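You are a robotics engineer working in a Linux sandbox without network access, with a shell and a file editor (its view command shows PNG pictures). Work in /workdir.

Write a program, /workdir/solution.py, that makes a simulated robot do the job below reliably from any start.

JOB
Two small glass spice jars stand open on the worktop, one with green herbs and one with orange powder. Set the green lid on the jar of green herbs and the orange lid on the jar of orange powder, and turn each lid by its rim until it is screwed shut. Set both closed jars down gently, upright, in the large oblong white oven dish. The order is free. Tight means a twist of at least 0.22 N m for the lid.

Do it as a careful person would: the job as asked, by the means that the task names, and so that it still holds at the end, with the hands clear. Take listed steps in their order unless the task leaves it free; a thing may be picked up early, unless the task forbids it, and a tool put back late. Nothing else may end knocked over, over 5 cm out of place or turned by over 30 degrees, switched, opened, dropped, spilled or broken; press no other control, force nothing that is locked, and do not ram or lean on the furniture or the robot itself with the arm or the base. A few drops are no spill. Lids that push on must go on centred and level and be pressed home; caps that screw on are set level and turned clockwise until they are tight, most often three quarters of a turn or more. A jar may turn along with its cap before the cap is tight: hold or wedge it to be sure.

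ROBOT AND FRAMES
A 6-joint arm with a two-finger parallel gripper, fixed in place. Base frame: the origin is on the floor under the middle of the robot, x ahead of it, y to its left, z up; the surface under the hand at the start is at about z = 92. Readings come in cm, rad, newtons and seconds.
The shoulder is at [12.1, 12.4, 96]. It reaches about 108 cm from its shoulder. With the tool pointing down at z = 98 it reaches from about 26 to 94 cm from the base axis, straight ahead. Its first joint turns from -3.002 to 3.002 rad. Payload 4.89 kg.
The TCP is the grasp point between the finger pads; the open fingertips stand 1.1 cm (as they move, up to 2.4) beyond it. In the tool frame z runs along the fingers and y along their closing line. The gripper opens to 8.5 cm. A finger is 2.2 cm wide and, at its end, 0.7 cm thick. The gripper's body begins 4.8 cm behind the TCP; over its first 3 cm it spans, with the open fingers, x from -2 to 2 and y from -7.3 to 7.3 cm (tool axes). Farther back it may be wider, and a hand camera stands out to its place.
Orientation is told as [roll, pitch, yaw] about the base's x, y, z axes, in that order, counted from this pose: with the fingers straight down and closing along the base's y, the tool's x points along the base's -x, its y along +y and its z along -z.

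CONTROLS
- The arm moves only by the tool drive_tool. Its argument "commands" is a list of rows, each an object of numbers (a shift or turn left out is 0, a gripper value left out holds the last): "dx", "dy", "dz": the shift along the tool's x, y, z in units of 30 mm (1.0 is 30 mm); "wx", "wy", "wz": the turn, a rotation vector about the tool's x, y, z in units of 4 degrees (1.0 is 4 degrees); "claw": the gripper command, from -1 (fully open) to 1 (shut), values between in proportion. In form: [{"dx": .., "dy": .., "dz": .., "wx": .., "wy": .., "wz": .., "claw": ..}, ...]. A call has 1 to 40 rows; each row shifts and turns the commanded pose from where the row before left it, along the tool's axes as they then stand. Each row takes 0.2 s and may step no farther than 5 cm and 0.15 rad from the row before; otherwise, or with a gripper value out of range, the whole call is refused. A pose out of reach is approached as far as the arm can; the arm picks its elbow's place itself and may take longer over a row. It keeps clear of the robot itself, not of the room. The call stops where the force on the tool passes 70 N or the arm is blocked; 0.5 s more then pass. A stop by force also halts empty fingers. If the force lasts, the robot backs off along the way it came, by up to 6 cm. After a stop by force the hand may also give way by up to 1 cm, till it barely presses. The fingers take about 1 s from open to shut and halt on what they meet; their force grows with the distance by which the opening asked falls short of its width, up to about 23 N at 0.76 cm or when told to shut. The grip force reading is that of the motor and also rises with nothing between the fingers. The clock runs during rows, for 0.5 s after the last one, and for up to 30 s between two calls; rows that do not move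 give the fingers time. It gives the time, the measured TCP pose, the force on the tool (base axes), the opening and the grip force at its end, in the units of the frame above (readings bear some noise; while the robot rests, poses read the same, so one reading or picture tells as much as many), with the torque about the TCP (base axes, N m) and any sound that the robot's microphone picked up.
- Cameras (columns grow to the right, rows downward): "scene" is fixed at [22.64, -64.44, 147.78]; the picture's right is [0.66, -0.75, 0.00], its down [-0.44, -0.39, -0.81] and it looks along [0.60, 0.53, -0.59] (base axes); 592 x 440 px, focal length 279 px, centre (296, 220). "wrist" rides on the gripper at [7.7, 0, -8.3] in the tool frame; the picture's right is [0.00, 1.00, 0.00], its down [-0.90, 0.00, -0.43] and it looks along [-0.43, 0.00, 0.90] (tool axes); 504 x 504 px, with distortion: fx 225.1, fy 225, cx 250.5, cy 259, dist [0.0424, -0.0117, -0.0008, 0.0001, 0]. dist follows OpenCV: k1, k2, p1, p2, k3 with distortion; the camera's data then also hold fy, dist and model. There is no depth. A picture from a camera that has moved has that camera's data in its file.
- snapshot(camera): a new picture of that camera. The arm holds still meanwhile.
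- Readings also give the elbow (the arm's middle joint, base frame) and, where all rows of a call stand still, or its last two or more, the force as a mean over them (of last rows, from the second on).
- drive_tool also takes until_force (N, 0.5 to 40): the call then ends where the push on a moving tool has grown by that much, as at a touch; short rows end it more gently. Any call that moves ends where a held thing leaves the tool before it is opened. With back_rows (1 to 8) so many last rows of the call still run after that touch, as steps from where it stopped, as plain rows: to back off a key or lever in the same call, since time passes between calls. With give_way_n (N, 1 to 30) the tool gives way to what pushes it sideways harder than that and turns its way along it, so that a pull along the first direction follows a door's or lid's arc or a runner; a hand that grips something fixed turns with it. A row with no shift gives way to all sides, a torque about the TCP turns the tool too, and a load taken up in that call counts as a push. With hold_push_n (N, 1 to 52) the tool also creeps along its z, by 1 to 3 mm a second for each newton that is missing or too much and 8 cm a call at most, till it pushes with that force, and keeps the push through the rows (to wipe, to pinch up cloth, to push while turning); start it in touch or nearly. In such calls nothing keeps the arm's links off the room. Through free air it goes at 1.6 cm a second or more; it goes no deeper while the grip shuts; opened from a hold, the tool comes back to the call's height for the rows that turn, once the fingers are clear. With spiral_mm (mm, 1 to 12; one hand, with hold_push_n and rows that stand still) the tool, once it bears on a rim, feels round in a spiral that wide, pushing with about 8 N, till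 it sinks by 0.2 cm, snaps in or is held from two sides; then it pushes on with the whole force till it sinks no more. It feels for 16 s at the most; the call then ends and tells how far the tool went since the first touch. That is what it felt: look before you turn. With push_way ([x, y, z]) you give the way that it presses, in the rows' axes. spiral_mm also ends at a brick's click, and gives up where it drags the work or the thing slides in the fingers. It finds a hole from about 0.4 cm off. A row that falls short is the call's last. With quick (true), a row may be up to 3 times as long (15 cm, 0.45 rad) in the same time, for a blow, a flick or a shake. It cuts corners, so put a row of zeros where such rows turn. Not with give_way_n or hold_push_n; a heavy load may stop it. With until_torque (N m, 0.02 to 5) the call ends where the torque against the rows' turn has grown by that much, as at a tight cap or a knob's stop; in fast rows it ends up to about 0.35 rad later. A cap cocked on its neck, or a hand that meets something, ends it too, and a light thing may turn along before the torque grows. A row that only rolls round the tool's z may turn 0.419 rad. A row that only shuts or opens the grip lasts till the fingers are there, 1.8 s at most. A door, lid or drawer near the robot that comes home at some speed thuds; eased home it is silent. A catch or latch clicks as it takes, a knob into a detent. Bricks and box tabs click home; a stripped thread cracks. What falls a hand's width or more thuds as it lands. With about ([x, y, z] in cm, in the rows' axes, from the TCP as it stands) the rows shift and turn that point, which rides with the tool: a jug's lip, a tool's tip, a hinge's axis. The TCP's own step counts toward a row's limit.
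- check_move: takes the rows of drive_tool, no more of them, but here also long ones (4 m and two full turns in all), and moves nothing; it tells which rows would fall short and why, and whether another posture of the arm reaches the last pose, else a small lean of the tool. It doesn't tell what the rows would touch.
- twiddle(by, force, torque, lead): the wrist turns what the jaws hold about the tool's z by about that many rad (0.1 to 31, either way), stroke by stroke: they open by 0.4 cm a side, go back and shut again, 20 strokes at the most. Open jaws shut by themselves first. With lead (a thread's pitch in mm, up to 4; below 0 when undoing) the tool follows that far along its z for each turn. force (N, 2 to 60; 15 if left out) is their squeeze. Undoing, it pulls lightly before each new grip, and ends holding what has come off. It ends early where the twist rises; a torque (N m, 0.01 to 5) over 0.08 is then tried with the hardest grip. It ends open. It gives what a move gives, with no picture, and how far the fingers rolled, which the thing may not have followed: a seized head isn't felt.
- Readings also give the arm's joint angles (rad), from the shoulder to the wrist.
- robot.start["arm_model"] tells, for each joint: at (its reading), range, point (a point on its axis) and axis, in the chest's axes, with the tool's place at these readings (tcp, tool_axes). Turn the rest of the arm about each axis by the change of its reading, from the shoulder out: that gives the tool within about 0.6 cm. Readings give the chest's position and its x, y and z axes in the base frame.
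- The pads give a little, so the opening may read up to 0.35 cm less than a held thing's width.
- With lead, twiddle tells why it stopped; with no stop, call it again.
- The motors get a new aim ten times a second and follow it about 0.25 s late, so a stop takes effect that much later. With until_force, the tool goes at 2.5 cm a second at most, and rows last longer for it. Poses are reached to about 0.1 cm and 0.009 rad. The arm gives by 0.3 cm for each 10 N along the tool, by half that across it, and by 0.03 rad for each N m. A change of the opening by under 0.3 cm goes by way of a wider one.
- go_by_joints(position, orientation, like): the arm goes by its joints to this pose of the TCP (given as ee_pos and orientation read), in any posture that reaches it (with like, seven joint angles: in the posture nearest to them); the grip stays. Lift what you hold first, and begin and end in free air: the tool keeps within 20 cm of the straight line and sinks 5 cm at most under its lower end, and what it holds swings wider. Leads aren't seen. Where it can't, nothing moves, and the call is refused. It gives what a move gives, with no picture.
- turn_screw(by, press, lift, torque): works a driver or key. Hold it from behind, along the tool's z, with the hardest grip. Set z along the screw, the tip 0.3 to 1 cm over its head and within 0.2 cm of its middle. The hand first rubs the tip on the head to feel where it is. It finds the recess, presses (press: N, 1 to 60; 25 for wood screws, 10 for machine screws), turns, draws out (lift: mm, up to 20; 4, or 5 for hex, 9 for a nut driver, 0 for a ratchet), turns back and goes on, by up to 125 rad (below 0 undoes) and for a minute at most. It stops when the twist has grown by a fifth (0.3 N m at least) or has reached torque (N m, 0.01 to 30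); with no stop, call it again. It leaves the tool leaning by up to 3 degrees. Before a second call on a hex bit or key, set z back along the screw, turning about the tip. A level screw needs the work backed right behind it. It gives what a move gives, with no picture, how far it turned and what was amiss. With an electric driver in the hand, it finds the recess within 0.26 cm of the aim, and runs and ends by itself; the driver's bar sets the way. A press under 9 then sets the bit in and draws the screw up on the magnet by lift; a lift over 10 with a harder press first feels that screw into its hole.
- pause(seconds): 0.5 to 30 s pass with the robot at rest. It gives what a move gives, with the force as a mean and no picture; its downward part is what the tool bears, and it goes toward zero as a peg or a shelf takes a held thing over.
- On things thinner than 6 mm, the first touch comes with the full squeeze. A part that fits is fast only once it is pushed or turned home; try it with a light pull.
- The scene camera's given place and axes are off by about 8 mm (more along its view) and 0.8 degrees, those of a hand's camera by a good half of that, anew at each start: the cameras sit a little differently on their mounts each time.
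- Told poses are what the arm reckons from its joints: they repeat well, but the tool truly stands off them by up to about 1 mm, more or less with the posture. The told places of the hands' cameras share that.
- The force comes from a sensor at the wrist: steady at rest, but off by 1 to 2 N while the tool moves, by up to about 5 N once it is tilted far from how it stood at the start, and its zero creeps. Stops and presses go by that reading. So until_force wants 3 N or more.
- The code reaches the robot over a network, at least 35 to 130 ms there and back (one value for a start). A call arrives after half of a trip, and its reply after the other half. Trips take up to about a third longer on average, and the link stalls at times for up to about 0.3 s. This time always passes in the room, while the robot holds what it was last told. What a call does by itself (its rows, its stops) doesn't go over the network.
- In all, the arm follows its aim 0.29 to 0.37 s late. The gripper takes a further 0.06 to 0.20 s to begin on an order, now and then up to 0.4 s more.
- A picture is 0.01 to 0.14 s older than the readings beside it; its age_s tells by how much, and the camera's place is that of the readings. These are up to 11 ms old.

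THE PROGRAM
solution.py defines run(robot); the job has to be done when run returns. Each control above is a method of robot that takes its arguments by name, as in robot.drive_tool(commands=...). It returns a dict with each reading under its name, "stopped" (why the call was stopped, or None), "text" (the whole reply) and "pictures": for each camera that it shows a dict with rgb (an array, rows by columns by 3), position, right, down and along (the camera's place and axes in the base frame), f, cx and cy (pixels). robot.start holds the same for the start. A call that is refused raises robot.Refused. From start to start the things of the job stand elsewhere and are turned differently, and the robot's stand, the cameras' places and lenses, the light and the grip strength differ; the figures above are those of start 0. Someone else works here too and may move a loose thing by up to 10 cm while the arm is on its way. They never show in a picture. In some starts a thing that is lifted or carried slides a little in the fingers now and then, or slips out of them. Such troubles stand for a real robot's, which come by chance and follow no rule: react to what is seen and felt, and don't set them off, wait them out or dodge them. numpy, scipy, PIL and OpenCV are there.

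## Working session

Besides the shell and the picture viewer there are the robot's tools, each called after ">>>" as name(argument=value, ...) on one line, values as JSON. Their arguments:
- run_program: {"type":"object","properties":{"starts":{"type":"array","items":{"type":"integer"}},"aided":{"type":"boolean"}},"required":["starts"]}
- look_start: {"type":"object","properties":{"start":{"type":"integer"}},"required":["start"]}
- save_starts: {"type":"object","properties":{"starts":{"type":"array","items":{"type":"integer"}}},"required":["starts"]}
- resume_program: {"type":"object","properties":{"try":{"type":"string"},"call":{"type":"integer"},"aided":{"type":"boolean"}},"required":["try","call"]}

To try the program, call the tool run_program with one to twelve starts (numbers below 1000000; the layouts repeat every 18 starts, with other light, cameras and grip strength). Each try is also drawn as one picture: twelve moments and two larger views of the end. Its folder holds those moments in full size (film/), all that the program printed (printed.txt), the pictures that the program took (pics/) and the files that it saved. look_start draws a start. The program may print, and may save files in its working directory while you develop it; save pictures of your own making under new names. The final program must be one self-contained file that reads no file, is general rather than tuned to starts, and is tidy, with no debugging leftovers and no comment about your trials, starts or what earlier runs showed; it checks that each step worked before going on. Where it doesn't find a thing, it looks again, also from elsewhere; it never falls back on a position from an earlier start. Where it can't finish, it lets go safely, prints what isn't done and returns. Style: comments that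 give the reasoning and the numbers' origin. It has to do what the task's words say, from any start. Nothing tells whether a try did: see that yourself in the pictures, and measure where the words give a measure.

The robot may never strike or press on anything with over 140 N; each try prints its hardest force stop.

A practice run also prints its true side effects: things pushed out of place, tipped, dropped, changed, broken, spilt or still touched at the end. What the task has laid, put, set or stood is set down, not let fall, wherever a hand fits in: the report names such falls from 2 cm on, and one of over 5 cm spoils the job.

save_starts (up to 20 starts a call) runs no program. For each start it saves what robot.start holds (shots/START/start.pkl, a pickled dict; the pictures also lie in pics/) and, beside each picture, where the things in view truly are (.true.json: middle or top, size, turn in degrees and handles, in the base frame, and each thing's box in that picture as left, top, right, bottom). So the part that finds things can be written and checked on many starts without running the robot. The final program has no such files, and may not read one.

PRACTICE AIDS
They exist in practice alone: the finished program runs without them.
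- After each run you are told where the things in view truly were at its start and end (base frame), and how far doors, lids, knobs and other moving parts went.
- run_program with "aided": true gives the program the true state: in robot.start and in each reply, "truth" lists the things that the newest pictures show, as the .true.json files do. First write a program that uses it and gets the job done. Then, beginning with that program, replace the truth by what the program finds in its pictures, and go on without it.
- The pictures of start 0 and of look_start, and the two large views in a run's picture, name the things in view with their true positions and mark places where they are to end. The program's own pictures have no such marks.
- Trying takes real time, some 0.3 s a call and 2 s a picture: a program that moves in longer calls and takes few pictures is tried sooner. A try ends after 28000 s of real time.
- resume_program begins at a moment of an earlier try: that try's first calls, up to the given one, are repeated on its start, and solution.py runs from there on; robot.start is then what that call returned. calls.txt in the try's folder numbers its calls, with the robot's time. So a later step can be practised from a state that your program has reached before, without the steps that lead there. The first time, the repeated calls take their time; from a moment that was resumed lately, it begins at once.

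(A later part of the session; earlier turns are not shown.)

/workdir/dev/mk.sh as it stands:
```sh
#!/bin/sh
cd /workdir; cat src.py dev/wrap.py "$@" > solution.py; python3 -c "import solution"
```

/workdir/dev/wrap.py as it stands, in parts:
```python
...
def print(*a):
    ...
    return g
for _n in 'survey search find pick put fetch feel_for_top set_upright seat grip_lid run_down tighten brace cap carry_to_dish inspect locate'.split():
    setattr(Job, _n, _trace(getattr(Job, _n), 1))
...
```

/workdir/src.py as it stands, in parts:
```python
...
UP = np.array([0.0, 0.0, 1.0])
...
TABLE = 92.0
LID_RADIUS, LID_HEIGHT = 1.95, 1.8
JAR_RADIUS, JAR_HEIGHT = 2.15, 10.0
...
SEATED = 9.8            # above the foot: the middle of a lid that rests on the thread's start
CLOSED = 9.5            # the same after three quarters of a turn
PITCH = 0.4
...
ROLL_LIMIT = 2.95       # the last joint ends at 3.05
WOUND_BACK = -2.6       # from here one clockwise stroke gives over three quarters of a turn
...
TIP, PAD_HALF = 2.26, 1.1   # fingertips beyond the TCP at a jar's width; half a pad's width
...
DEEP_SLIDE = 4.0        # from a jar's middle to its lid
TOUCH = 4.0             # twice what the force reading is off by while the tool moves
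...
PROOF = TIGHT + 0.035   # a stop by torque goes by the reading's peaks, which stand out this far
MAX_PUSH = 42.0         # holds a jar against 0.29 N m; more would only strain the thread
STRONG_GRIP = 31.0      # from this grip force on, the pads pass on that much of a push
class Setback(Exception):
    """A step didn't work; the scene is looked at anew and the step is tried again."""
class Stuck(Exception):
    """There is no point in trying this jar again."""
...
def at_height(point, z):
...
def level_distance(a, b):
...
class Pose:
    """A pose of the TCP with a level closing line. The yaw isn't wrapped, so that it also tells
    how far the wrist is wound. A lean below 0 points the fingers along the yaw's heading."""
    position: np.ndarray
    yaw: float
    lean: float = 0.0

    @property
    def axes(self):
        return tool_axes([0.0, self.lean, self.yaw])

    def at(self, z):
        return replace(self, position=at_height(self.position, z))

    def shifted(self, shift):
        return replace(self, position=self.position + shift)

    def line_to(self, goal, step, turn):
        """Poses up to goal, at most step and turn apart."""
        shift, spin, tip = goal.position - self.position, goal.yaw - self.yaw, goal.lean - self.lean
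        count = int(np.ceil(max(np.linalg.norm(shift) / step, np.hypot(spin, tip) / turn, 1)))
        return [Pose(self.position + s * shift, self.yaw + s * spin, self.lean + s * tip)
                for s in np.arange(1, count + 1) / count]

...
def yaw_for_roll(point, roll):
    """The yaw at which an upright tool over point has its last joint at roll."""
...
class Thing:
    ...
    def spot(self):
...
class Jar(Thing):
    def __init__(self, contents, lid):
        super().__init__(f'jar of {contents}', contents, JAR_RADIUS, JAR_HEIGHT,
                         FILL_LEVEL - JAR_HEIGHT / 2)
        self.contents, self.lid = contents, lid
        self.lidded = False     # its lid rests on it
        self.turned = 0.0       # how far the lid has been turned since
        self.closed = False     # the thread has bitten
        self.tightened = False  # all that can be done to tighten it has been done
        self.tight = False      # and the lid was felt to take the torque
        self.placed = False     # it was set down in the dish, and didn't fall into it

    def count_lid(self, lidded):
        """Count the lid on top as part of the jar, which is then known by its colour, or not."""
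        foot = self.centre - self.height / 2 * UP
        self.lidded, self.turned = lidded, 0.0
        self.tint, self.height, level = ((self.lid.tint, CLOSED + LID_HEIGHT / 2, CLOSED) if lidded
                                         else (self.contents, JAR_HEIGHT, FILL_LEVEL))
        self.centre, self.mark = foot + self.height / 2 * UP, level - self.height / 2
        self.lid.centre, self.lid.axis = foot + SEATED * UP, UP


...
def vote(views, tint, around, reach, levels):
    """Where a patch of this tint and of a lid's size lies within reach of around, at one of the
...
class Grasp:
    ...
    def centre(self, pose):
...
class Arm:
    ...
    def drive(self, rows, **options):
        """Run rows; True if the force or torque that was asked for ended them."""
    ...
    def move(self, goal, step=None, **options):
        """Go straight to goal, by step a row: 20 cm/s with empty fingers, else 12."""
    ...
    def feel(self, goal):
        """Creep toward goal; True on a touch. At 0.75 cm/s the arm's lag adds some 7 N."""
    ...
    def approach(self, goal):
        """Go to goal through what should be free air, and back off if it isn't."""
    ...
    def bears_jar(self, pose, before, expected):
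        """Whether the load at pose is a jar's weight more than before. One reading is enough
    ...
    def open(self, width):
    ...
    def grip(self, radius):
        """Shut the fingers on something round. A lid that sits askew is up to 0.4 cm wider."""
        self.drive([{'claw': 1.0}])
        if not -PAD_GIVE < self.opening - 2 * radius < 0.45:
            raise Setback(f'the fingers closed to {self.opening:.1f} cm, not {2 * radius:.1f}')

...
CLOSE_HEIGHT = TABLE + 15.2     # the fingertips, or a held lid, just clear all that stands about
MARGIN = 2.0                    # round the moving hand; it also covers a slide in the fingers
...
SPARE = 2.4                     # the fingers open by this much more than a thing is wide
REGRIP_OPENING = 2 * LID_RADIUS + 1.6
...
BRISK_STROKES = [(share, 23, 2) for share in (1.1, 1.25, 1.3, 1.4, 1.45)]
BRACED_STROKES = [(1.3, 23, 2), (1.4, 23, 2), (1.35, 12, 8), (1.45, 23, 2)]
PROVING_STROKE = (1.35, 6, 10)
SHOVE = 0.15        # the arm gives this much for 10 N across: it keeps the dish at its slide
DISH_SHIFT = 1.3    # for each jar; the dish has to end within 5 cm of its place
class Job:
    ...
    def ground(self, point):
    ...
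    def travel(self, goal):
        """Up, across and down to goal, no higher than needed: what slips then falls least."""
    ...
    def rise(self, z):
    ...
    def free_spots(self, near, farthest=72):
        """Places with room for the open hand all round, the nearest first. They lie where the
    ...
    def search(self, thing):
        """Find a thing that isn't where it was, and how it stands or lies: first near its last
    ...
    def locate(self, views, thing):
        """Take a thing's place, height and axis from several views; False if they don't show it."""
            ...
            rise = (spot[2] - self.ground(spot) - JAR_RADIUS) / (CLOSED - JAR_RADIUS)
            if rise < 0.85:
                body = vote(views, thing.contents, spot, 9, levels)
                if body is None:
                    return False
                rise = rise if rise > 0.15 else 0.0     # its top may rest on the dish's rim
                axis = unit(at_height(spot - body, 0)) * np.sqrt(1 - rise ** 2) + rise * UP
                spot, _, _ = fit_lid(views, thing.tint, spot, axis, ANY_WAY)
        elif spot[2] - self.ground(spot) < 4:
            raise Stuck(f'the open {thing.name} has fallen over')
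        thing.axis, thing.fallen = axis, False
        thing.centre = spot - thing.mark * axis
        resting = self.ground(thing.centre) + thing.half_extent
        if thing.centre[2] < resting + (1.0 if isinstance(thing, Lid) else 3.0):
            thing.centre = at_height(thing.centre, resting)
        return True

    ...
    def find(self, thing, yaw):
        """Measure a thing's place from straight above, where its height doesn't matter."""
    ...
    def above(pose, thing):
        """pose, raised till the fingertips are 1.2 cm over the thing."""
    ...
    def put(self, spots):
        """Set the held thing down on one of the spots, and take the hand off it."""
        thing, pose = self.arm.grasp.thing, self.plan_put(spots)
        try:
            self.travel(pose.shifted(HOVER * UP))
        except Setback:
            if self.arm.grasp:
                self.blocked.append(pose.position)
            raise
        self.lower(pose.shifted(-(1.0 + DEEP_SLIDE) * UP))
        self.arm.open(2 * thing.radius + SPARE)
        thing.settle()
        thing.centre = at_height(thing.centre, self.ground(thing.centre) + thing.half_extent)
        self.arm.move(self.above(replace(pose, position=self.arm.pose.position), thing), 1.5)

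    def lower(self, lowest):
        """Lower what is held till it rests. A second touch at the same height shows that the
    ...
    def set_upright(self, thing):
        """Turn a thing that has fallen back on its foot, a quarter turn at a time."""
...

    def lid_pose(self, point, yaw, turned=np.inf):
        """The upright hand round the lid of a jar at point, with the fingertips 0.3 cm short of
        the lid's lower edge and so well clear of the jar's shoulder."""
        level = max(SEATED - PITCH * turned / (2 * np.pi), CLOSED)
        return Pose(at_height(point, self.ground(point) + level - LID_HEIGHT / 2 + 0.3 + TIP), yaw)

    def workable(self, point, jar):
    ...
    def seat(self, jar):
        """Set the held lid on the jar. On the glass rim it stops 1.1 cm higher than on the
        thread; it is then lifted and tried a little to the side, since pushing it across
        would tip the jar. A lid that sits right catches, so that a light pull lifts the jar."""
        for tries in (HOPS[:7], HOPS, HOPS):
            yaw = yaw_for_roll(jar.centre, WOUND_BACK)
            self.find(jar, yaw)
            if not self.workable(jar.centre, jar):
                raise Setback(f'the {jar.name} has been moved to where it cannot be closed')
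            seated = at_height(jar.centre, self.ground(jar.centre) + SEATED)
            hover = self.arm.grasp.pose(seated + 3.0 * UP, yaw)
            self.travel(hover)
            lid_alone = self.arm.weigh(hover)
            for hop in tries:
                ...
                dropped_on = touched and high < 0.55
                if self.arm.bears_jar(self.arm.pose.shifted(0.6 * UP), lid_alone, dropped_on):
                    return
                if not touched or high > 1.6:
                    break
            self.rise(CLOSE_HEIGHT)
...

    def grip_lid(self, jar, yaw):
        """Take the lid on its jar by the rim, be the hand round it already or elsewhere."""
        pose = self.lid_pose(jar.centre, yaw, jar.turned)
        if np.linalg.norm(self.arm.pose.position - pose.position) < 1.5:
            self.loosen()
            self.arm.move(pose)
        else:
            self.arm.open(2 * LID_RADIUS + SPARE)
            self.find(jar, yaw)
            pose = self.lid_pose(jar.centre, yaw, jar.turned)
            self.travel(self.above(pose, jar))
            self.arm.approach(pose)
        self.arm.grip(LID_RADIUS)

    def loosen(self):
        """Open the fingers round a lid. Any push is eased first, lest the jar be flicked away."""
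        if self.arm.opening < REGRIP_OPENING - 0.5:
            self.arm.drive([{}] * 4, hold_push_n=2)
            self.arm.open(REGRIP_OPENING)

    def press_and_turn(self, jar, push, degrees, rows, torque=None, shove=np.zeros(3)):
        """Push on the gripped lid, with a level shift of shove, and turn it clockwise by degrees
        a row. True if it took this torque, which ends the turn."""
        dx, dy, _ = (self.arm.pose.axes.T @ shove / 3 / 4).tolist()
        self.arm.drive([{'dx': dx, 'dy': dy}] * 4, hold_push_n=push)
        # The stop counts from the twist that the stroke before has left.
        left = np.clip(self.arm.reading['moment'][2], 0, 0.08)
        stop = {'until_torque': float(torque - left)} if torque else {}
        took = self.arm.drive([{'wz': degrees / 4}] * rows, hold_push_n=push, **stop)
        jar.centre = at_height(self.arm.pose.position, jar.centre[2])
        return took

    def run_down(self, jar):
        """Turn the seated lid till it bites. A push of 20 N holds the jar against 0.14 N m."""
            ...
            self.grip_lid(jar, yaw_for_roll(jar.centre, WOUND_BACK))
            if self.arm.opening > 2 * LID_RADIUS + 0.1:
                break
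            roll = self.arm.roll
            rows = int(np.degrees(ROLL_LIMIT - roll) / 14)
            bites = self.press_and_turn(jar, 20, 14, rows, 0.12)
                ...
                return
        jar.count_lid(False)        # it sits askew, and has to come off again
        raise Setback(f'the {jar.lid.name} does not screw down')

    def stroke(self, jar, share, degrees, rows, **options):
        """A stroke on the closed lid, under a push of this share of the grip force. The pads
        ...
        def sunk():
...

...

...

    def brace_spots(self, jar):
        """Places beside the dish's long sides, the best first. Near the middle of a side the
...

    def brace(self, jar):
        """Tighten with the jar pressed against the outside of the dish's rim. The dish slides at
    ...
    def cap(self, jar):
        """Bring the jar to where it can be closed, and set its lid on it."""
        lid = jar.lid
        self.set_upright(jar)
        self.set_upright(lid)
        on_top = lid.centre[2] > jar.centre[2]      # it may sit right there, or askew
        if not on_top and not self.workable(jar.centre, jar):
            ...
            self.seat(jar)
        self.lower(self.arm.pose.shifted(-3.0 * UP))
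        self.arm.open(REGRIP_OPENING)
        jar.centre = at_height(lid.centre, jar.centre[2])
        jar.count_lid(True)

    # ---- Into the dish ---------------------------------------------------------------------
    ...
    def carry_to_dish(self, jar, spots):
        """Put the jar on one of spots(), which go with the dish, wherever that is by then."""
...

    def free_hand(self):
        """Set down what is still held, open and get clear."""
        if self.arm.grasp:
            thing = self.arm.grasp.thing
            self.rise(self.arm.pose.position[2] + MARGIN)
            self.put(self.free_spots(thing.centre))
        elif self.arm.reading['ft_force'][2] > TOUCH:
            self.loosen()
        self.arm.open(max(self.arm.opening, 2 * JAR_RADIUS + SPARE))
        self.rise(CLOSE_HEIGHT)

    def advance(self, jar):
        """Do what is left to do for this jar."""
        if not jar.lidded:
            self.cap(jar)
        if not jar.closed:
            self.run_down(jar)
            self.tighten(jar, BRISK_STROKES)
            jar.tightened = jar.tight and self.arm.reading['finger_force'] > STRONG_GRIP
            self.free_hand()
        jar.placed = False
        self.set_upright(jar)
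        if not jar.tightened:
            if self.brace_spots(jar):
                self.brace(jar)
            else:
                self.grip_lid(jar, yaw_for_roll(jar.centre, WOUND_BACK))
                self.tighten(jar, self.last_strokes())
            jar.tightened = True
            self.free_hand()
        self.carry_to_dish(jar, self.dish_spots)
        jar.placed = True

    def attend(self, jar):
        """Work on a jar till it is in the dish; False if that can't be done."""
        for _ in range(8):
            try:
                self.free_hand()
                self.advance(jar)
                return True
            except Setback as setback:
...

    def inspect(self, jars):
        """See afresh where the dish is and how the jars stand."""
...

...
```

```bash
cd /workdir && cut -c1-230 runs/048_start40/log.txt | awk '/#14[5-9] /{p=1} p{print} /#158 /{exit}'; cut -c1-230 runs/057_start54/log.txt | sed 's/ o [-0-9. ]* F/ F/' | grep -n "hold_pu\|PRINT\|> \(brace\|tighten\)" | grep -v "hold_pu=2.00" | grep -v " 4 hold" | head -90
```

```text
  #145 14 until_f=6.00 t 392.6 48.88 -18.97 99.75 o 0.0 0.003 -1.101 F 0.3 0.0 0.5 M 0.02 0.05 0.0 op 6.7 0.0 j6 0.394  s 49.0 -19.0 97.6 -102.0 0 l 49.0 -19.0 102.1 -55.0 0
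   #146 4 t 394.2 48.87 -18.97 99.76 o 0.0 0.003 -1.101 F 0.2 -0.4 0.5 M 0.07 0.03 0.0 op 6.7 0.0 j6 0.394  s 49.0 -19.0 97.6 -102.0 0 l 49.0 -19.0 102.1 -55.0 0
  = weigh  -> -0.30
  #147 1 t 396.4 48.88 -18.96 99.77 o 0.0 0.003 -1.101 F 0.4 -0.4 0.4 M 0.07 0.05 0.0 op 4.25 32.5 j6 0.394  s 48.9 -19.0 97.6 -103.0 0 l 48.9 -19.0 102.1 -55.0 0
  #148 3 t 397.7 48.84 -18.94 102.2 o 0.0 0.003 -1.101 F -0.1 0.2 -1.1 M -0.04 -0.01 0.01 op 4.25 32.4 j6 0.394  s 48.9 -19.0 100.0 -103.0 0 l 48.9 -19.0 104.5 -55.0 0
  #149 2 t 398.9 48.85 -18.91 101.72 o 0.0 -0.005 -1.11 F 1.1 -0.3 -0.7 M 0.05 0.15 0.03 op 4.25 32.0 j6 0.405  s 48.9 -19.0 99.6 -103.0 0 l 48.8 -19.0 104.0 -55.0 0
   #150 4 t 400.4 48.84 -18.9 101.71 o 0.0 -0.005 -1.11 F 0.6 -0.1 -0.5 M 0.03 0.08 0.02 op 4.25 32.7 j6 0.405  s 48.9 -19.0 99.6 -103.0 0 l 48.8 -19.0 104.0 -55.0 0
  = weigh  -> 0.62
 < pick 0.92
 #151 3 t 401.8 48.82 -18.9 108.05 o 0.0 -0.005 -1.11 F 0.4 0.0 -1.3 M 0.01 0.06 0.0 op 4.14 30.1 j6 0.405  s 48.8 -19.0 105.9 -107.0 0 l 48.8 -18.9 110.3 -59.0 0
 #152 6 t 403.7 61.04 -21.96 107.95 o -0.004 0.002 -0.904 F 0.3 0.0 -0.9 M -0.01 0.05 0.01 op 4.14 30.6 j6 0.297  s 61.1 -22.0 105.8 -95.0 0 l 61.1 -22.0 110.2 -47.0 0
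 #153 1 t 404.6 60.97 -22.06 107.54 o 0.007 0.0 -0.904 F 0.2 -0.2 -0.8 M 0.05 0.05 0.01 op 4.14 30.6 j6 0.291  s 61.0 -22.1 105.3 -95.0 0 l 61.0 -22.1 109.8 -47.0 0
 #154 1 t 406.5 60.96 -22.06 107.55 o 0.007 0.0 -0.904 F -0.1 -0.5 0.6 M 0.05 0.03 0.02 op 8.03 0.4 j6 0.291  s 60.4 -23.0 102.7 -99.0 12 l 59.9 -23.8 107.0 -51.0 12
 #155 10 t 409.3 60.96 -22.06 107.55 o 0.007 0.0 -0.904 F 0.1 -0.4 0.7 M 0.02 0.07 0.02 op 8.03 0.4 j6 0.291  s 60.4 -23.0 102.7 -99.0 12 l 59.9 -23.8 107.0 -51.0 12
 DROP 61 -22 107.5 0.0
 STATE 155
 > search <jar of orange powder [ 60.94 -22.02 105.57] ax[0. 0. 1.]>
  #156 3 t 410.6 60.97 -22.03 117.98 o -0.002 0.002 -0.904 F 0.4 -0.3 0.2 M 0.06 0.07 -0.01 op 8.03 0.1 j6 0.295  heard: thud
  #157 16 t 414.5 60.98 -22.04 118.0 o 0.002 0.002 -2.71 F 0.6 -0.2 0.2 M 0.03 0.08 0.0 op 8.03 0.0 j6 2.1 
  #158 snap 25
96:  #68 22 hold_pu=20.00 until_t=0.10 t 116.3 75.06 -2.35 103.12 F 0.3 0.7 1.5 M 0.04 -0.04 -0.01 op 3.84 19.5 j6 1.963 STOP20: torque grew by s 75.0 -2.4 97.0 -172.0 0 l 75.0 -2.4 101.5 -46.0 0
97: > tighten <jar of orange powder [75.06 -2.35 97.2 ] ax[0. 0. 1.]> [[1.10,23,2],[1.25,23,2],[1.30,23,2]]
99:  #70 2 hold_pu=21.45 t 119.2 75.05 -2.47 103.04 F -0.8 0.1 19.3 M -0.06 0.06 0.16 op 3.84 19.4 j6 2.749  s 75.0 -2.4 97.0 148.0 0 l 75.0 -2.5 101.5 -91.0 0
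106:  #76 2 hold_pu=24.25 t 134.7 75.04 -2.4 103.09 F 0.6 -0.3 21.3 M -0.05 0.0 0.18 op 3.88 20.7 j6 -1.005  s 75.0 -2.4 97.0 105.0 0 l 75.0 -2.4 101.5 -134.0 0
108:  #78 2 hold_pu=26.91 t 137.5 75.09 -2.37 102.83 F 0.8 -0.7 21.8 M -0.12 0.05 0.2 op 3.88 19.5 j6 -0.204  s 75.1 -2.4 97.0 61.0 0 l 75.1 -2.4 101.5 -178.0 0
110:  #80 2 hold_pu=27.30 t 140.3 75.06 -2.38 102.41 F 0.9 1.5 19.6 M -0.07 0.1 0.17 op 3.88 19.4 j6 0.599  s 75.0 -2.3 97.0 19.0 0 l 75.0 -2.3 101.5 138.0 0
117:  #86 2 hold_pu=28.56 t 153.2 75.07 -2.39 102.76 F -1.2 -0.9 23.9 M -0.06 -0.01 0.2 op 3.88 19.6 j6 -1.004  s 75.1 -2.4 97.0 -24.0 0 l 75.1 -2.3 101.5 96.0 0
124:  #92 10 hold_pu=27.00 until_t=0.26 t 166.3 75.08 -2.44 101.63 F -1.5 0.6 23.6 M 0.14 0.16 0.13 op 3.88 19.9 j6 -0.759  s 75.1 -2.4 97.0 -72.0 0 l 75.1 -2.4 101.5 48.0 0
138:  #102 10 hold_pu=25.92 until_t=0.23 t 184.3 75.07 -2.4 102.31 F 0.8 0.0 24.5 M -0.13 0.14 0.17 op 3.88 19.8 j6 -0.754  s 75.0 -2.4 97.0 -125.0 0 l 75.0 -2.4 101.5 -6.0 0
145:  #108 10 hold_pu=25.92 until_t=0.24 t 196.4 75.15 -2.42 102.91 F 0.9 0.6 24.9 M -0.15 -0.03 0.17 op 3.88 19.7 j6 -0.764  s 75.2 -2.4 97.0 176.0 0 l 75.2 -2.4 101.5 -64.0 0
146: PRINT [o 255 False G20]
153: > brace <jar of orange powder [75.15 -2.42 97.2 ] ax[0. 0. 1.]>
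181: PRINT Trying again: the jar of orange powder has slid in the fingers.
194: > brace <jar of orange powder [75.05 -3.02 97.2 ] ax[0. 0. 1.]>
258:  > tighten <jar of orange powder [ 71.36 -32.45  97.2 ] ax[0. 0. 1.]> [[1.30,23,2],[1.40,23,2],[1.35,12,8]] [-0.55 -0.84  0.  ]
260:   #178 2 hold_pu=25.35 t 306.7 71.38 -32.6 103.07 F 2.9 1.1 23.6 M -0.05 -0.05 0.2 op 3.88 19.7 j6 -1.822  s 71.4 -32.7 97.0 134.0 0 l 71.4 -32.7 101.5 -107.0 0
262:   #180 2 hold_pu=27.58 t 309.6 71.28 -32.67 102.65 F 1.3 2.6 18.7 M 0.03 -0.04 0.15 op 3.91 19.3 j6 -1.021  s 71.3 -32.6 97.0 93.0 0 l 71.3 -32.7 101.5 -149.0 0
269:   #186 8 hold_pu=26.73 t 320.8 71.31 -32.72 102.53 F 3.5 3.3 25.1 M 0.05 -0.15 0.29 op 3.84 18.7 j6 -0.134  s 71.5 -32.8 97.0 8.0 0 l 71.5 -32.8 101.5 126.0 0
276:   #192 2 hold_pu=28.56 t 332.6 71.17 -32.88 102.31 F 0.9 1.2 18.2 M 0.05 -0.18 0.18 op 3.88 19.3 j6 -1.012  s 71.4 -32.8 97.0 -32.0 0 l 71.4 -32.8 101.5 85.0 0
283:   #198 2 hold_pu=25.48 t 343.1 71.01 -32.97 102.75 F 2.2 2.1 22.7 M 0.11 -0.17 0.19 op 3.84 19.8 j6 -1.009  s 71.4 -32.8 97.0 -74.0 0 l 71.4 -32.8 101.5 43.0 0
290:   #204 2 hold_pu=28.14 t 353.1 70.99 -33.03 102.94 F 2.0 2.8 26.2 M 0.23 -0.11 0.27 op 3.88 20.3 j6 -1.021  s 71.4 -32.9 97.0 -119.0 0 l 71.4 -32.9 101.5 -2.0 0
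292:   #206 8 hold_pu=27.41 t 357.1 71.0 -33.16 102.31 F 5.9 1.8 23.5 M -0.18 -0.27 0.27 op 3.88 20.6 j6 0.66  s 71.2 -33.7 97.0 152.0 0 l 71.2 -33.7 101.5 -91.0 0
299:   #212 2 hold_pu=28.13 t 370.3 70.72 -33.42 102.7 F 0.9 0.1 24.9 M 0.02 0.04 0.21 op 3.84 19.0 j6 -1.007  s 70.5 -33.5 97.0 110.0 0 l 70.5 -33.5 101.5 -133.0 0
306:   #218 2 hold_pu=25.22 t 379.6 70.66 -33.49 103.06 F -0.7 0.7 24.3 M 0.17 -0.11 0.23 op 3.88 19.9 j6 -1.007  s 70.5 -33.5 97.0 64.0 0 l 70.5 -33.5 101.5 -179.0 0
308:   #220 2 hold_pu=27.86 t 382.4 70.6 -33.63 102.78 F 1.6 1.2 24.3 M -0.02 0.06 0.2 op 3.91 19.8 j6 -0.208  s 70.5 -33.6 97.0 20.0 0 l 70.5 -33.6 101.5 137.0 0
315:   #226 8 hold_pu=26.60 t 394.1 70.7 -33.7 102.56 F 1.9 1.1 24.8 M -0.05 -0.1 0.22 op 3.84 20.4 j6 -0.131  s 70.8 -33.8 97.0 -69.0 0 l 70.8 -33.8 101.5 48.0 0
322:   #232 2 hold_pu=28.71 t 405.0 70.77 -33.76 102.83 F 0.1 0.7 22.0 M -0.11 0.04 0.21 op 3.91 20.2 j6 -1.007  s 70.8 -33.8 97.0 -112.0 0 l 70.8 -33.8 101.5 5.0 0
324:   #234 10 hold_pu=27.27 until_t=0.23 t 410.6 70.81 -33.73 101.77 F -0.9 2.5 28.6 M -0.03 -0.03 0.2 op 3.84 19.8 j6 0.04  s 70.8 -33.7 97.0 -160.0 0 l 70.8 -33.7 101.5 -44.0 0
331:   #240 10 hold_pu=27.14 until_t=0.26 t 425.2 70.81 -33.67 102.38 F -1.4 2.0 25.4 M 0.09 -0.03 0.17 op 3.84 19.1 j6 -0.756  s 70.8 -33.6 97.0 149.0 0 l 70.8 -33.7 101.5 -94.0 0
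338:   #246 10 hold_pu=26.33 until_t=0.26 t 438.3 70.86 -33.67 102.68 F 1.3 0.7 24.2 M 0.06 -0.12 0.19 op 3.84 18.9 j6 -0.761  s 70.8 -33.7 97.0 96.0 0 l 70.8 -33.7 101.5 -147.0 0
339:  PRINT [o 258 False G19]
519:  #359 22 hold_pu=20.00 until_t=0.12 t 621.6 81.22 -14.26 103.17 F -0.9 0.2 0.6 M -0.07 -0.12 0.02 op 3.84 19.1 j6 1.836 STOP20: torque grew by s 81.3 -14.1 97.0 -79.0 0 l 81.3 -14.1 101.5 81.0 0
520: > tighten <jar of green herbs [ 81.22 -14.26  97.2 ] ax[0. 0. 1.]> [[1.10,23,2],[1.25,23,2],[1.30,23,2]]
522:  #361 2 hold_pu=21.01 t 624.4 81.34 -14.32 103.09 F -0.5 1.3 18.3 M -0.07 -0.22 0.15 op 3.84 20.2 j6 2.613  s 81.5 -14.3 97.0 -118.0 0 l 81.5 -14.3 101.5 36.0 0
529:  #367 2 hold_pu=24.00 t 639.8 81.27 -14.29 103.12 F -1.5 0.0 21.1 M -0.04 -0.02 0.18 op 3.88 19.3 j6 -1.011  s 81.3 -14.3 97.0 -163.0 0 l 81.3 -14.3 101.5 -8.0 0
531:  #369 2 hold_pu=25.09 t 642.6 81.32 -14.34 102.7 F -1.2 -0.4 18.3 M -0.05 -0.1 0.14 op 3.88 19.4 j6 -0.204  s 81.4 -14.3 97.0 155.0 0 l 81.4 -14.3 101.5 -52.0 0
538:  #375 2 hold_pu=27.86 t 653.9 81.33 -14.33 102.52 F -0.9 0.3 21.8 M -0.08 -0.11 0.17 op 3.84 18.2 j6 -1.004  s 81.4 -14.3 97.0 114.0 0 l 81.4 -14.3 101.5 -93.0 0
545:  #381 2 hold_pu=28.56 t 663.5 81.37 -14.34 102.66 F -1.7 0.4 20.5 M 0.02 -0.11 0.15 op 3.88 19.4 j6 -1.005  s 81.4 -14.3 97.0 73.0 0 l 81.4 -14.3 101.5 -136.0 0
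552:  #387 10 hold_pu=26.06 until_t=0.26 t 677.1 81.37 -14.35 102.01 F -1.1 0.0 24.7 M -0.03 -0.04 0.15 op 3.84 18.0 j6 -0.761  s 81.3 -14.4 97.0 27.0 0 l 81.3 -14.3 101.5 179.0 0
559:  #393 10 hold_pu=26.19 until_t=0.26 t 689.9 81.36 -14.4 102.63 F -1.0 1.4 25.7 M -0.07 -0.07 0.18 op 3.84 19.1 j6 -0.759  s 81.4 -14.4 97.0 -25.0 0 l 81.4 -14.4 101.5 126.0 0
566:  #399 10 hold_pu=27.00 until_t=0.26 t 702.3 81.37 -14.44 102.21 F -1.7 -0.6 25.8 M -0.07 -0.07 0.15 op 3.88 19.6 j6 -0.764  s 81.4 -14.4 97.0 -76.0 0 l 81.4 -14.4 101.5 76.0 0
567: PRINT [g 257 False G20]
574: > brace <jar of green herbs [ 81.37 -14.44  97.2 ] ax[0. 0. 1.]>
638:  > tighten <jar of green herbs [ 69.89 -33.2   97.2 ] ax[0. 0. 1.]> [[1.30,23,2],[1.40,23,2],[1.35,12,8]] [-0.52 -0.85  0.  ]
640:   #444 2 hold_pu=25.61 t 773.9 70.05 -33.35 103.15 F 3.8 2.3 22.4 M -0.16 -0.19 0.17 op 3.88 19.6 j6 -1.831  s 70.0 -33.4 97.0 -103.0 0 l 70.0 -33.4 101.5 48.0 0
642:   #446 2 hold_pu=27.44 t 776.7 69.81 -33.49 102.75 F 1.5 2.7 18.7 M -0.08 -0.1 0.2 op 3.91 20.0 j6 -1.03  s 69.8 -33.5 97.0 -145.0 0 l 69.8 -33.5 101.5 6.0 0
649:   #452 8 hold_pu=26.60 t 788.3 69.97 -33.57 102.76 F 0.9 1.9 24.1 M 0.01 -0.16 0.23 op 3.88 19.0 j6 -0.138  s 70.0 -33.6 97.0 127.0 0 l 70.0 -33.6 101.5 -82.0 0
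656:   #458 2 hold_pu=28.27 t 800.6 69.87 -33.69 102.63 F 1.0 2.5 23.5 M 0.01 -0.25 0.21 op 3.91 19.5 j6 -1.005  s 70.0 -33.6 97.0 85.0 0 l 70.0 -33.6 101.5 -125.0 0
663:   #464 2 hold_pu=25.74 t 810.7 69.82 -33.81 103.14 F -1.1 2.7 24.1 M 0.4 -0.05 0.09 op 4.11 19.8 j6 -1.004  s 70.4 -32.7 97.2 53.0 11 l 70.5 -33.5 101.6 -156.0 11
665:   #466 2 hold_pu=27.72 t 813.5 69.79 -33.92 102.69 F -1.7 1.5 25.0 M 0.26 -0.41 0.07 op 4.22 19.9 j6 -0.208  s 70.9 -33.2 97.2 6.0 15 l 70.4 -34.2 101.5 158.0 15
671: PRINT Trying again: the fingers closed to 0.0 cm, not 3.9.
676: > brace <jar of green herbs [ 69.79 -33.92  97.2 ] ax[0. 0. 1.]>
747:  > tighten <jar of green herbs [ 69.81 -33.47  97.2 ] ax[0. 0. 1.]> [[1.30,23,2],[1.40,23,2],[1.35,12,8]] [-0.52 -0.85  0.  ]
749:   #515 2 hold_pu=26.39 t 900.8 69.87 -33.55 103.07 F 3.5 1.9 22.9 M -0.13 -0.17 0.22 op 3.88 19.4 j6 -1.831  s 69.8 -33.7 97.0 -34.0 0 l 69.8 -33.7 101.5 116.0 0
751:   #517 2 hold_pu=27.16 t 903.6 69.66 -33.77 102.93 F 0.5 0.9 22.3 M 0.08 0.06 0.25 op 3.88 19.2 j6 -1.031  s 69.6 -33.8 97.0 -78.0 0 l 69.6 -33.8 101.5 72.0 0
753:   #519 8 hold_pu=25.92 t 907.9 69.51 -33.88 102.75 F -1.5 2.2 23.2 M -0.05 0.01 0.13 op 3.88 20.2 j6 0.651  s 69.5 -33.8 97.0 -173.0 0 l 69.5 -33.8 101.5 -23.0 0
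760:   #525 2 hold_pu=29.29 t 920.0 69.51 -33.96 102.3 F 1.0 2.7 19.4 M -0.18 -0.07 0.19 op 3.84 20.2 j6 -1.016  s 69.7 -33.9 97.0 149.0 0 l 69.6 -33.9 101.5 -61.0 0
767:   #531 2 hold_pu=25.48 t 930.1 69.58 -34.1 103.12 F 1.7 1.7 24.6 M 0.02 -0.07 0.25 op 3.88 19.6 j6 -1.009  s 69.7 -34.0 97.0 103.0 0 l 69.7 -34.0 101.5 -106.0 0
769:   #533 2 hold_pu=27.44 t 933.0 69.51 -34.06 102.7 F 3.1 3.9 22.8 M 0.08 -0.24 0.23 op 3.88 19.8 j6 -0.208  s 69.8 -34.1 97.0 62.0 0 l 69.8 -34.2 101.5 -148.0 0
776:   #539 8 hold_pu=26.86 t 945.2 69.44 -34.23 102.41 F 5.0 3.1 23.2 M 0.01 -0.22 0.26 op 3.84 19.1 j6 -0.134  s 69.8 -34.4 97.0 -26.0 0 l 69.7 -34.4 101.5 124.0 0
783:   #545 2 hold_pu=28.85 t 957.3 69.27 -34.46 102.07 F 1.5 2.2 20.7 M 0.04 -0.03 0.19 op 3.88 18.2 j6 -1.004  s 69.6 -34.4 97.0 -69.0 0 l 69.6 -34.4 101.5 81.0 0
790:   #551 2 hold_pu=25.74 t 967.6 69.32 -34.49 102.9 F 1.8 3.6 22.0 M 0.11 -0.07 0.24 op 3.88 19.8 j6 -1.009  s 69.5 -34.4 97.0 -112.0 0 l 69.5 -34.4 101.5 39.0 0
792:   #553 2 hold_pu=27.72 t 970.4 69.31 -34.54 102.49 F 4.1 4.6 22.8 M 0.07 -0.25 0.24 op 3.84 18.6 j6 -0.209  s 69.7 -34.7 97.0 -151.0 0 l 69.7 -34.7 101.5 -1.0 0
799:   #559 8 hold_pu=27.00 t 982.9 69.21 -34.61 102.01 F 3.7 5.5 22.7 M 0.08 -0.22 0.28 op 3.84 19.4 j6 -0.141  s 69.6 -34.8 97.0 127.0 0 l 69.6 -34.8 101.5 -83.0 0
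806:   #565 2 hold_pu=28.27 t 994.8 69.02 -34.97 102.48 F 0.0 2.6 21.8 M 0.13 -0.19 0.17 op 3.88 18.2 j6 -1.002  s 69.4 -34.8 97.0 81.0 0 l 69.4 -34.8 101.5 -128.0 0
813:   #571 10 hold_pu=27.00 until_t=0.26 t 1008.1 69.11 -34.95 101.8 F -1.1 0.4 1.4 M 0.12 -0.03 0.01 op 3.84 18.8 j6 -0.908 STOP10: torque grew by s 69.4 -34.9 97.0 43.0 0 l 69.4 -34.9 101.5 -166.0 0
820:   #577 10 hold_pu=26.19 until_t=0.26 t 1020.4 69.23 -34.94 102.83 F 1.4 0.2 26.1 M 0.04 -0.1 0.15 op 3.88 20.1 j6 -0.761  s 69.5 -34.9 97.0 -14.0 0 l 69.5 -34.9 101.5 137.0 0
822:   #579 10 hold_pu=27.14 until_t=0.23 t 1025.3 69.36 -34.88 101.67 F -0.4 0.4 1.6 M -0.03 -0.06 0.0 op 3.88 19.7 j6 0.033 STOP9: torque grew by  s 69.7 -35.1 97.0 -50.0 0 l 69.7 -35.1 101.5 100.0 0
823:  PRINT [g 259 False G20]
870: PRINT Trying again: the jar of green herbs has slid in the fingers.
953: PRINT The jar of orange powder is NOT DONE: its lid was not felt to take 0.22 N m.
954: PRINT The jar of green herbs is NOT DONE: its lid was not felt to take 0.22 N m.
```

```bash
cd /workdir && cp src.py dev/src_v4.py && python3 - <<'EOF'
s = open('src.py').read()
def rep(a, b, n=1):
    global s
    assert s.count(a) == n, (s.count(a), a)
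    s = s.replace(a, b)

# --- Jar
rep("""        self.turned = 0.0       # how far the lid has been turned since
""", """        self.turned = 0.0       # how far the lid has been turned since it was seated
""")
rep("""        self.placed = False     # it was set down in the dish, and didn't fall into it

""", """        self.shoved = 0.0       # how far the dish has given way to it
        self.placed = False     # it was set down in the dish, and didn't fall into it

    @property
    def lid_level(self):
        return CLOSED if self.closed else max(SEATED - PITCH * self.turned / (2 * np.pi), CLOSED)

""")
rep("""        self.lidded, self.turned = lidded, 0.0
""", """        self.lidded = lidded
""")

# --- Arm
rep("""    @property
    def opening(self):
        return self.reading['opening']

""", """    @property
    def opening(self):
        return self.reading['opening']

    @property
    def squeeze(self):
        return self.reading['finger_force']

""")
rep("""        """ + '"""Shut the fingers on something round. A lid that sits askew is up to 0.4 cm wider."""',
    """        """ + '"""Shut the fingers on something round, which is up to 0.4 cm wider if it leans."""')

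rep("""SHOVE = 0.15 """, """CLING = (0.35, 0.85)    # with the pads sunk this far, a lid's top edge is near their middle
SHOVE = 0.15 """)

# --- locate: an open jar that lies with its lid at hand
rep("""        elif spot[2] - self.ground(spot) < 4:
            raise Stuck(f'the open {thing.name} has fallen over')
""", """        elif spot[2] - self.ground(spot) < 4:
            if vote(views, thing.lid.tint, spot, 7, levels) is None:
                raise Stuck(f'the open {thing.name} has fallen over')
            thing.count_lid(True)       # a seated lid stays on in a fall
            return self.locate(views, thing)
""")

# --- lid pose, gripping and loosening
rep('''    def lid_pose(self, point, yaw, turned=np.inf):
        """The upright hand round the lid of a jar at point, with the fingertips 0.3 cm short of
        the lid's lower edge and so well clear of the jar's shoulder."""
        level = max(SEATED - PITCH * turned / (2 * np.pi), CLOSED)
        return Pose(at_height(point, self.ground(point) + level - LID_HEIGHT / 2 + 0.3 + TIP), yaw)
''', '''    def lid_pose(self, point, yaw, level=CLOSED):
        """The upright hand round the lid of a jar at point, with the fingertips 0.3 cm short of
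        the lid's lower edge and so well clear of the jar's shoulder."""
        return Pose(at_height(point, self.ground(point) + level - LID_HEIGHT / 2 + 0.3 + TIP), yaw)

    def sunk(self, jar):
        """How far the hand is below its proper place round the jar's lid."""
        return self.lid_pose(jar.centre, 0, jar.lid_level).position[2] - self.arm.pose.position[2]

    def round_lid(self, jar):
        """Whether the jar's lid is between the fingers."""
        return (jar.lidded and level_distance(jar.centre, self.arm.pose.position) < 1.5
                and -1 < self.sunk(jar) < 2)
''')
rep("""                if self.arm.bears_jar(self.arm.pose.shifted(0.6 * UP), lid_alone, dropped_on):
                    return
""", """                if self.arm.bears_jar(self.arm.pose.shifted(0.6 * UP), lid_alone, dropped_on):
                    jar.turned = 0.0
                    return
""")
a = s.index("    def grip_lid(self, jar, yaw):"); b = s.index("    def press_and_turn(")
s = s[:a] + '''    def grip_lid(self, jar, yaw):
        """Take the lid on its jar by the rim, be the hand round it already or elsewhere."""
        if self.round_lid(jar):
            self.loosen(jar)
            pose = self.lid_pose(jar.centre, yaw, jar.lid_level)
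            self.arm.move(pose)
        else:
            self.arm.open(2 * LID_RADIUS + SPARE)
            self.find(jar, yaw)
            if jar.tilt > 0.3:
                raise Setback(f'the {jar.name} has fallen over')
            pose = self.lid_pose(jar.centre, yaw, jar.lid_level)
            self.travel(self.above(pose, jar))
            self.arm.approach(pose)
        self.arm.grip(LID_RADIUS)
        if self.arm.opening > 2 * LID_RADIUS + 0.1:     # it leans; once lifted, the pads right it
            self.arm.move(pose.shifted(0.8 * UP), 0.3)
            self.arm.feel(pose.shifted(-1.0 * UP))

    def loosen(self, jar):
        """Open the fingers round the lid on a jar. A lid whose top edge lies at the middle of the
        pads may cling to one of them and drag the jar over, so the pads are first slid past
        there under a lighter grip. Any push is eased, lest the jar be flicked away."""
        if abs(self.arm.opening - 2 * LID_RADIUS) < 0.2 and CLING[0] < self.sunk(jar) < CLING[1]:
            self.arm.open(self.arm.opening - 0.4)       # this leaves about half of the force
            for _ in range(5):
                if self.sunk(jar) < CLING[1]:
                    self.arm.drive([{}] * 4, hold_push_n=min(1.4 * self.arm.squeeze + 7, MAX_PUSH))
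        if self.arm.reading['ft_force'][2] > TOUCH:
            self.arm.drive([{}] * 4, hold_push_n=2)
        self.arm.open(max(self.arm.opening, REGRIP_OPENING))

''' + s[b:]

rep("""            if self.arm.opening > 2 * LID_RADIUS + 0.1:
                break
            roll = self.arm.roll
""", """            roll = self.arm.roll
""")
rep("""        jar.count_lid(False)        # it sits askew, and has to come off again
""", "")
a = s.index("    def stroke(self, jar"); b = s.index("    def brace_spots(")
s = s[:a] + '''    def stroke(self, jar, inward, share, degrees, rows, torque=None):
        """A stroke on the closed lid, under a push of this share of the grip force. The pads
        creep down the lid meanwhile, and are set back before they come to rest on the glass.
        A braced jar is shoved inward first, till the dish has given way as far as it may.
        True if the lid took the proving torque, as the stroke went or at its end."""
        start = jar.centre
        if self.sunk(jar) > 0.35 or self.arm.roll + np.radians(degrees * rows) > ROLL_LIMIT:
            self.grip_lid(jar, yaw_for_roll(jar.centre, -1.8))
        took = self.press_and_turn(jar, min(share * self.arm.squeeze, MAX_PUSH), degrees, rows,
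                                   torque, SHOVE * inward * (jar.shoved < DISH_SHIFT))
        jar.shoved += (jar.centre - start) @ inward
        return (took or self.arm.reading['moment'][2] > PROOF) and self.sunk(jar) < 1.0

    def tighten(self, jar, strokes, inward=np.zeros(3)):
        """Work the gripped lid with these strokes, and prove it with a slow one."""
        for stroke in strokes:
            jar.tight |= self.stroke(jar, inward, *stroke)
        jar.tight |= any(self.stroke(jar, inward, *PROVING_STROKE, PROOF) for _ in range(3))

    def last_strokes(self):
        """Each round of strokes gains a little more, so a weak grip makes up to three."""
        return BRACED_STROKES * int(np.clip(np.ceil((STRONG_GRIP - self.arm.squeeze) / 4), 1, 3))

''' + s[b:]
rep("""        self.lower(self.arm.pose.shifted(-3.0 * UP))
        self.arm.open(REGRIP_OPENING)
        jar.centre = at_height(lid.centre, jar.centre[2])
        jar.count_lid(True)
""", """        self.lower(self.arm.pose.shifted(-3.0 * UP))
        jar.centre = at_height(lid.centre, jar.centre[2])
        jar.count_lid(True)
        self.loosen(jar)
""")
rep("""        self.lower(pose.shifted(-(1.0 + DEEP_SLIDE) * UP))
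        self.arm.open(2 * thing.radius + SPARE)
""", """        self.lower(pose.shifted(-(1.0 + DEEP_SLIDE) * UP))
        if isinstance(thing, Jar) and self.round_lid(thing):    # it has slid down that far
            self.loosen(thing)
        self.arm.open(2 * thing.radius + SPARE)
""")
a = s.index("    def free_hand(self):"); b = s.index("    def inspect(")
s = s[:a] + '''    def free_hand(self):
        """Set down what is still held, get clear and open."""
        if self.arm.grasp:
            thing = self.arm.grasp.thing
            self.rise(self.arm.pose.position[2] + MARGIN)
            self.put(self.free_spots(thing.centre))
        if self.arm.opening < 0.1:      # opened here, they might sweep over what they have missed
            self.rise(CLOSE_HEIGHT)
        for jar in filter(self.round_lid, self.jars):
            self.loosen(jar)
        self.arm.open(max(self.arm.opening, 2 * JAR_RADIUS + SPARE))
        self.rise(CLOSE_HEIGHT)

    def take_stock(self, jar):
        """See afresh how a jar and its lid stand or lie. A lid that isn't screwed down yet may
        be on the jar or off it."""
        if not jar.closed:
            if jar.lidded:
                jar.count_lid(False)
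            self.search(jar.lid)
            if jar.lid.centre[2] > TABLE + SEATED - 2:      # then the jar stands under it
                jar.centre = at_height(jar.lid.centre, self.ground(jar.lid.centre) + JAR_HEIGHT / 2)
                jar.axis, jar.fallen = UP, False
                return
        self.search(jar)

    def advance(self, jar):
        """Do what is left to do for this jar."""
        jar.placed = False
        self.set_upright(jar)
        if not jar.lidded:
            self.cap(jar)
        if not jar.closed:
            self.run_down(jar)
            self.tighten(jar, BRISK_STROKES)
            jar.tightened = jar.tight and self.arm.squeeze > STRONG_GRIP
            self.free_hand()
        if not jar.tightened:
            if self.brace_spots(jar):
                self.brace(jar)
            else:
                self.grip_lid(jar, yaw_for_roll(jar.centre, WOUND_BACK))
                self.tighten(jar, self.last_strokes())
            jar.tightened = True
            self.free_hand()
        self.carry_to_dish(jar, self.dish_spots)
        jar.placed = True

    def attend(self, jar):
        """Work on a jar till it is in the dish; False if that can't be done."""
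        for attempt in range(10):
            try:
                self.free_hand()
                if attempt:
                    self.take_stock(jar)
                self.advance(jar)
                return True
            except Setback as setback:
                print(f'Trying again: {setback}.')
            except Stuck as reason:
                print(f'Giving up on the {jar.name}: {reason}.')
                break
        return False

''' + s[b:]
rep("""        lid = jar.lid
        self.set_upright(jar)
        self.set_upright(lid)
""", """        lid = jar.lid
        self.set_upright(lid)
""")
open('src.py', 'w').write(s)
EOF
awk 'length>100' src.py; grep -n "finger_force\|loosen" src.py; cat dev/h_drop.py dev/h_slide.py
```

```text
599:        return self.reading['finger_force']
1085:            self.loosen(thing)
1183:            self.loosen(jar)
1199:    def loosen(self, jar):
1303:        self.loosen(jar)
1340:            self.loosen(jar)

def _truth_of(job, name, near):
    t = [x for x in job.arm.reading.get('truth', []) if x['name'] == name]
    t = sorted(t, key=lambda x: np.linalg.norm(np.array(x['centre']) - near))
    return t and (t[0]['centre'], t[0].get('tilt'))
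def _retry(job, f, n=4):
    for _ in range(n):
        try:
            job.free_hand(); f(); return True
        except Setback as s: print('  setback', s)
        except Stuck as s: print('  stuck', s); return False
    return False
def drops(job, thing, places):
    for x, y, z, lean in places:
        if not _retry(job, lambda: job.pick(thing)): break
        p = np.array([x, y, z], float); yaw = yaw_for_roll(p, 0.3)
        try:
            job.travel(Pose(at_height(p, max(z, 108)), yaw, lean)); job.arm.move(Pose(p, yaw, lean))
        except Setback as s: print('  early', s)
        job.arm.open(8.0); thing.fallen = True; job.arm.drive([{}] * 10)
        c0 = _S['calls']; _log('DROP', x, y, z, lean)
        try: job.free_hand(); job.search(thing)
        except (Setback, Stuck) as s: print('  search', s)
        job.arm.drive([{}])
        print('drop', (x, y, z, lean), 'seen', thing.centre, thing.axis, 'true', _truth_of(job, 'lid' if isinstance(thing, Lid) else 'spice jar', thing.centre))
        ok = _retry(job, lambda: job.set_upright(thing))
        print('   ->', ok, thing.centre, 'true', _truth_of(job, 'lid' if isinstance(thing, Lid) else 'spice jar', thing.centre), 'calls', _S['calls'] - c0)
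        if not ok: break
    job.do = lambda: None
def on_edge(job, lid):
    lid.axis = -UP
    job.fetch(lid); lid.fallen = True
    job.search(lid); job.arm.drive([{}])
    print('edge seen', lid.centre, lid.axis, 'true', _truth_of(job, 'lid', lid.centre)); c0 = _S['calls']
    ok = _retry(job, lambda: job.set_upright(lid))
    print('   ->', ok, lid.centre, 'true', _truth_of(job, 'lid', lid.centre), 'calls', _S['calls'] - c0)

_heft = Arm.heft; _slides = []
def _heft2(self, pose):
    if isinstance(self.grasp.thing, Jar) and _slides:
        d = _slides.pop(0)
        if d:
            g, self.grasp = self.grasp, None
            self.drive([{'claw': -0.2}]); self.move(self.pose.shifted(d * UP)); self.drive([{'claw': 1.0}]); self.grasp = g
            _log('INJECT', d)
    return _heft(self, pose)
Arm.heft = _heft2
def slides(job, thing, ds):
    _slides[:] = ds
    print(thing.name, ds, _retry(job, lambda: job.fetch(thing)), thing.centre, _truth_of(job, 'spice jar', thing.centre))
```

```bash
cd /workdir && sed -i "s/'survey search find pick/'survey take_stock search find pick/" dev/wrap.py && python3 dev/res.py runs/057_start57/job_275.pkl "pass"
```

```text
(no output)
```

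>>> resume_program(try="057_start57", call=275, aided=true)

```text
start 57: the program ran to its end; ended at 878 s after 279 calls; force stops 0; side effects: none; picture: runs/062_start57/film.png
truly, at the start (base frame, cm): spice jar middle [91.6, -24.2, 97.0], turned -151.0 degrees; spice jar middle [73.1, -18.5, 97.0], turned -172.0 degrees; oven dish middle [52.2, -51.0, 95.0], turned -1.0 degrees
truly, at the end (base frame, cm): spice jar middle [57.3, -53.0, 97.6], turned -138.0 degrees; spice jar middle [46.9, -53.2, 97.6], turned -114.0 degrees; oven dish middle [51.6, -53.3, 95.0], turned 1.0 degrees; lid middle [57.3, -53.0, 102.1], turned 82.0 degrees; lid middle [46.9, -53.2, 102.1], turned 21.0 degrees; sweet pepper tuna can lid middle [88.9, -64.2, 100.2], turned -51.0 degrees; ring-pull sweet pepper tuna can middle [88.9, -64.2, 98.4], turned -51.0 degrees
truly, parts that move: cutlery drawer slides from 0 (shut) to 400 (open) mm: 0 at the start, 0 to 0 on the way, 0 at the end; towel drawer slides from 0 (shut) to 400 (open) mm: 0 at the start, 0 to 0 on the way, 0 at the end
Trying again: the green lid does not stay where it was seen.
Trying again: the jar of green herbs has slid in the fingers.
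Trying again: the jar of green herbs slipped out of the fingers.
[g 258 True G27]
[g 262 True G27]
The jar of orange powder is done.
The jar of green herbs is done.
```

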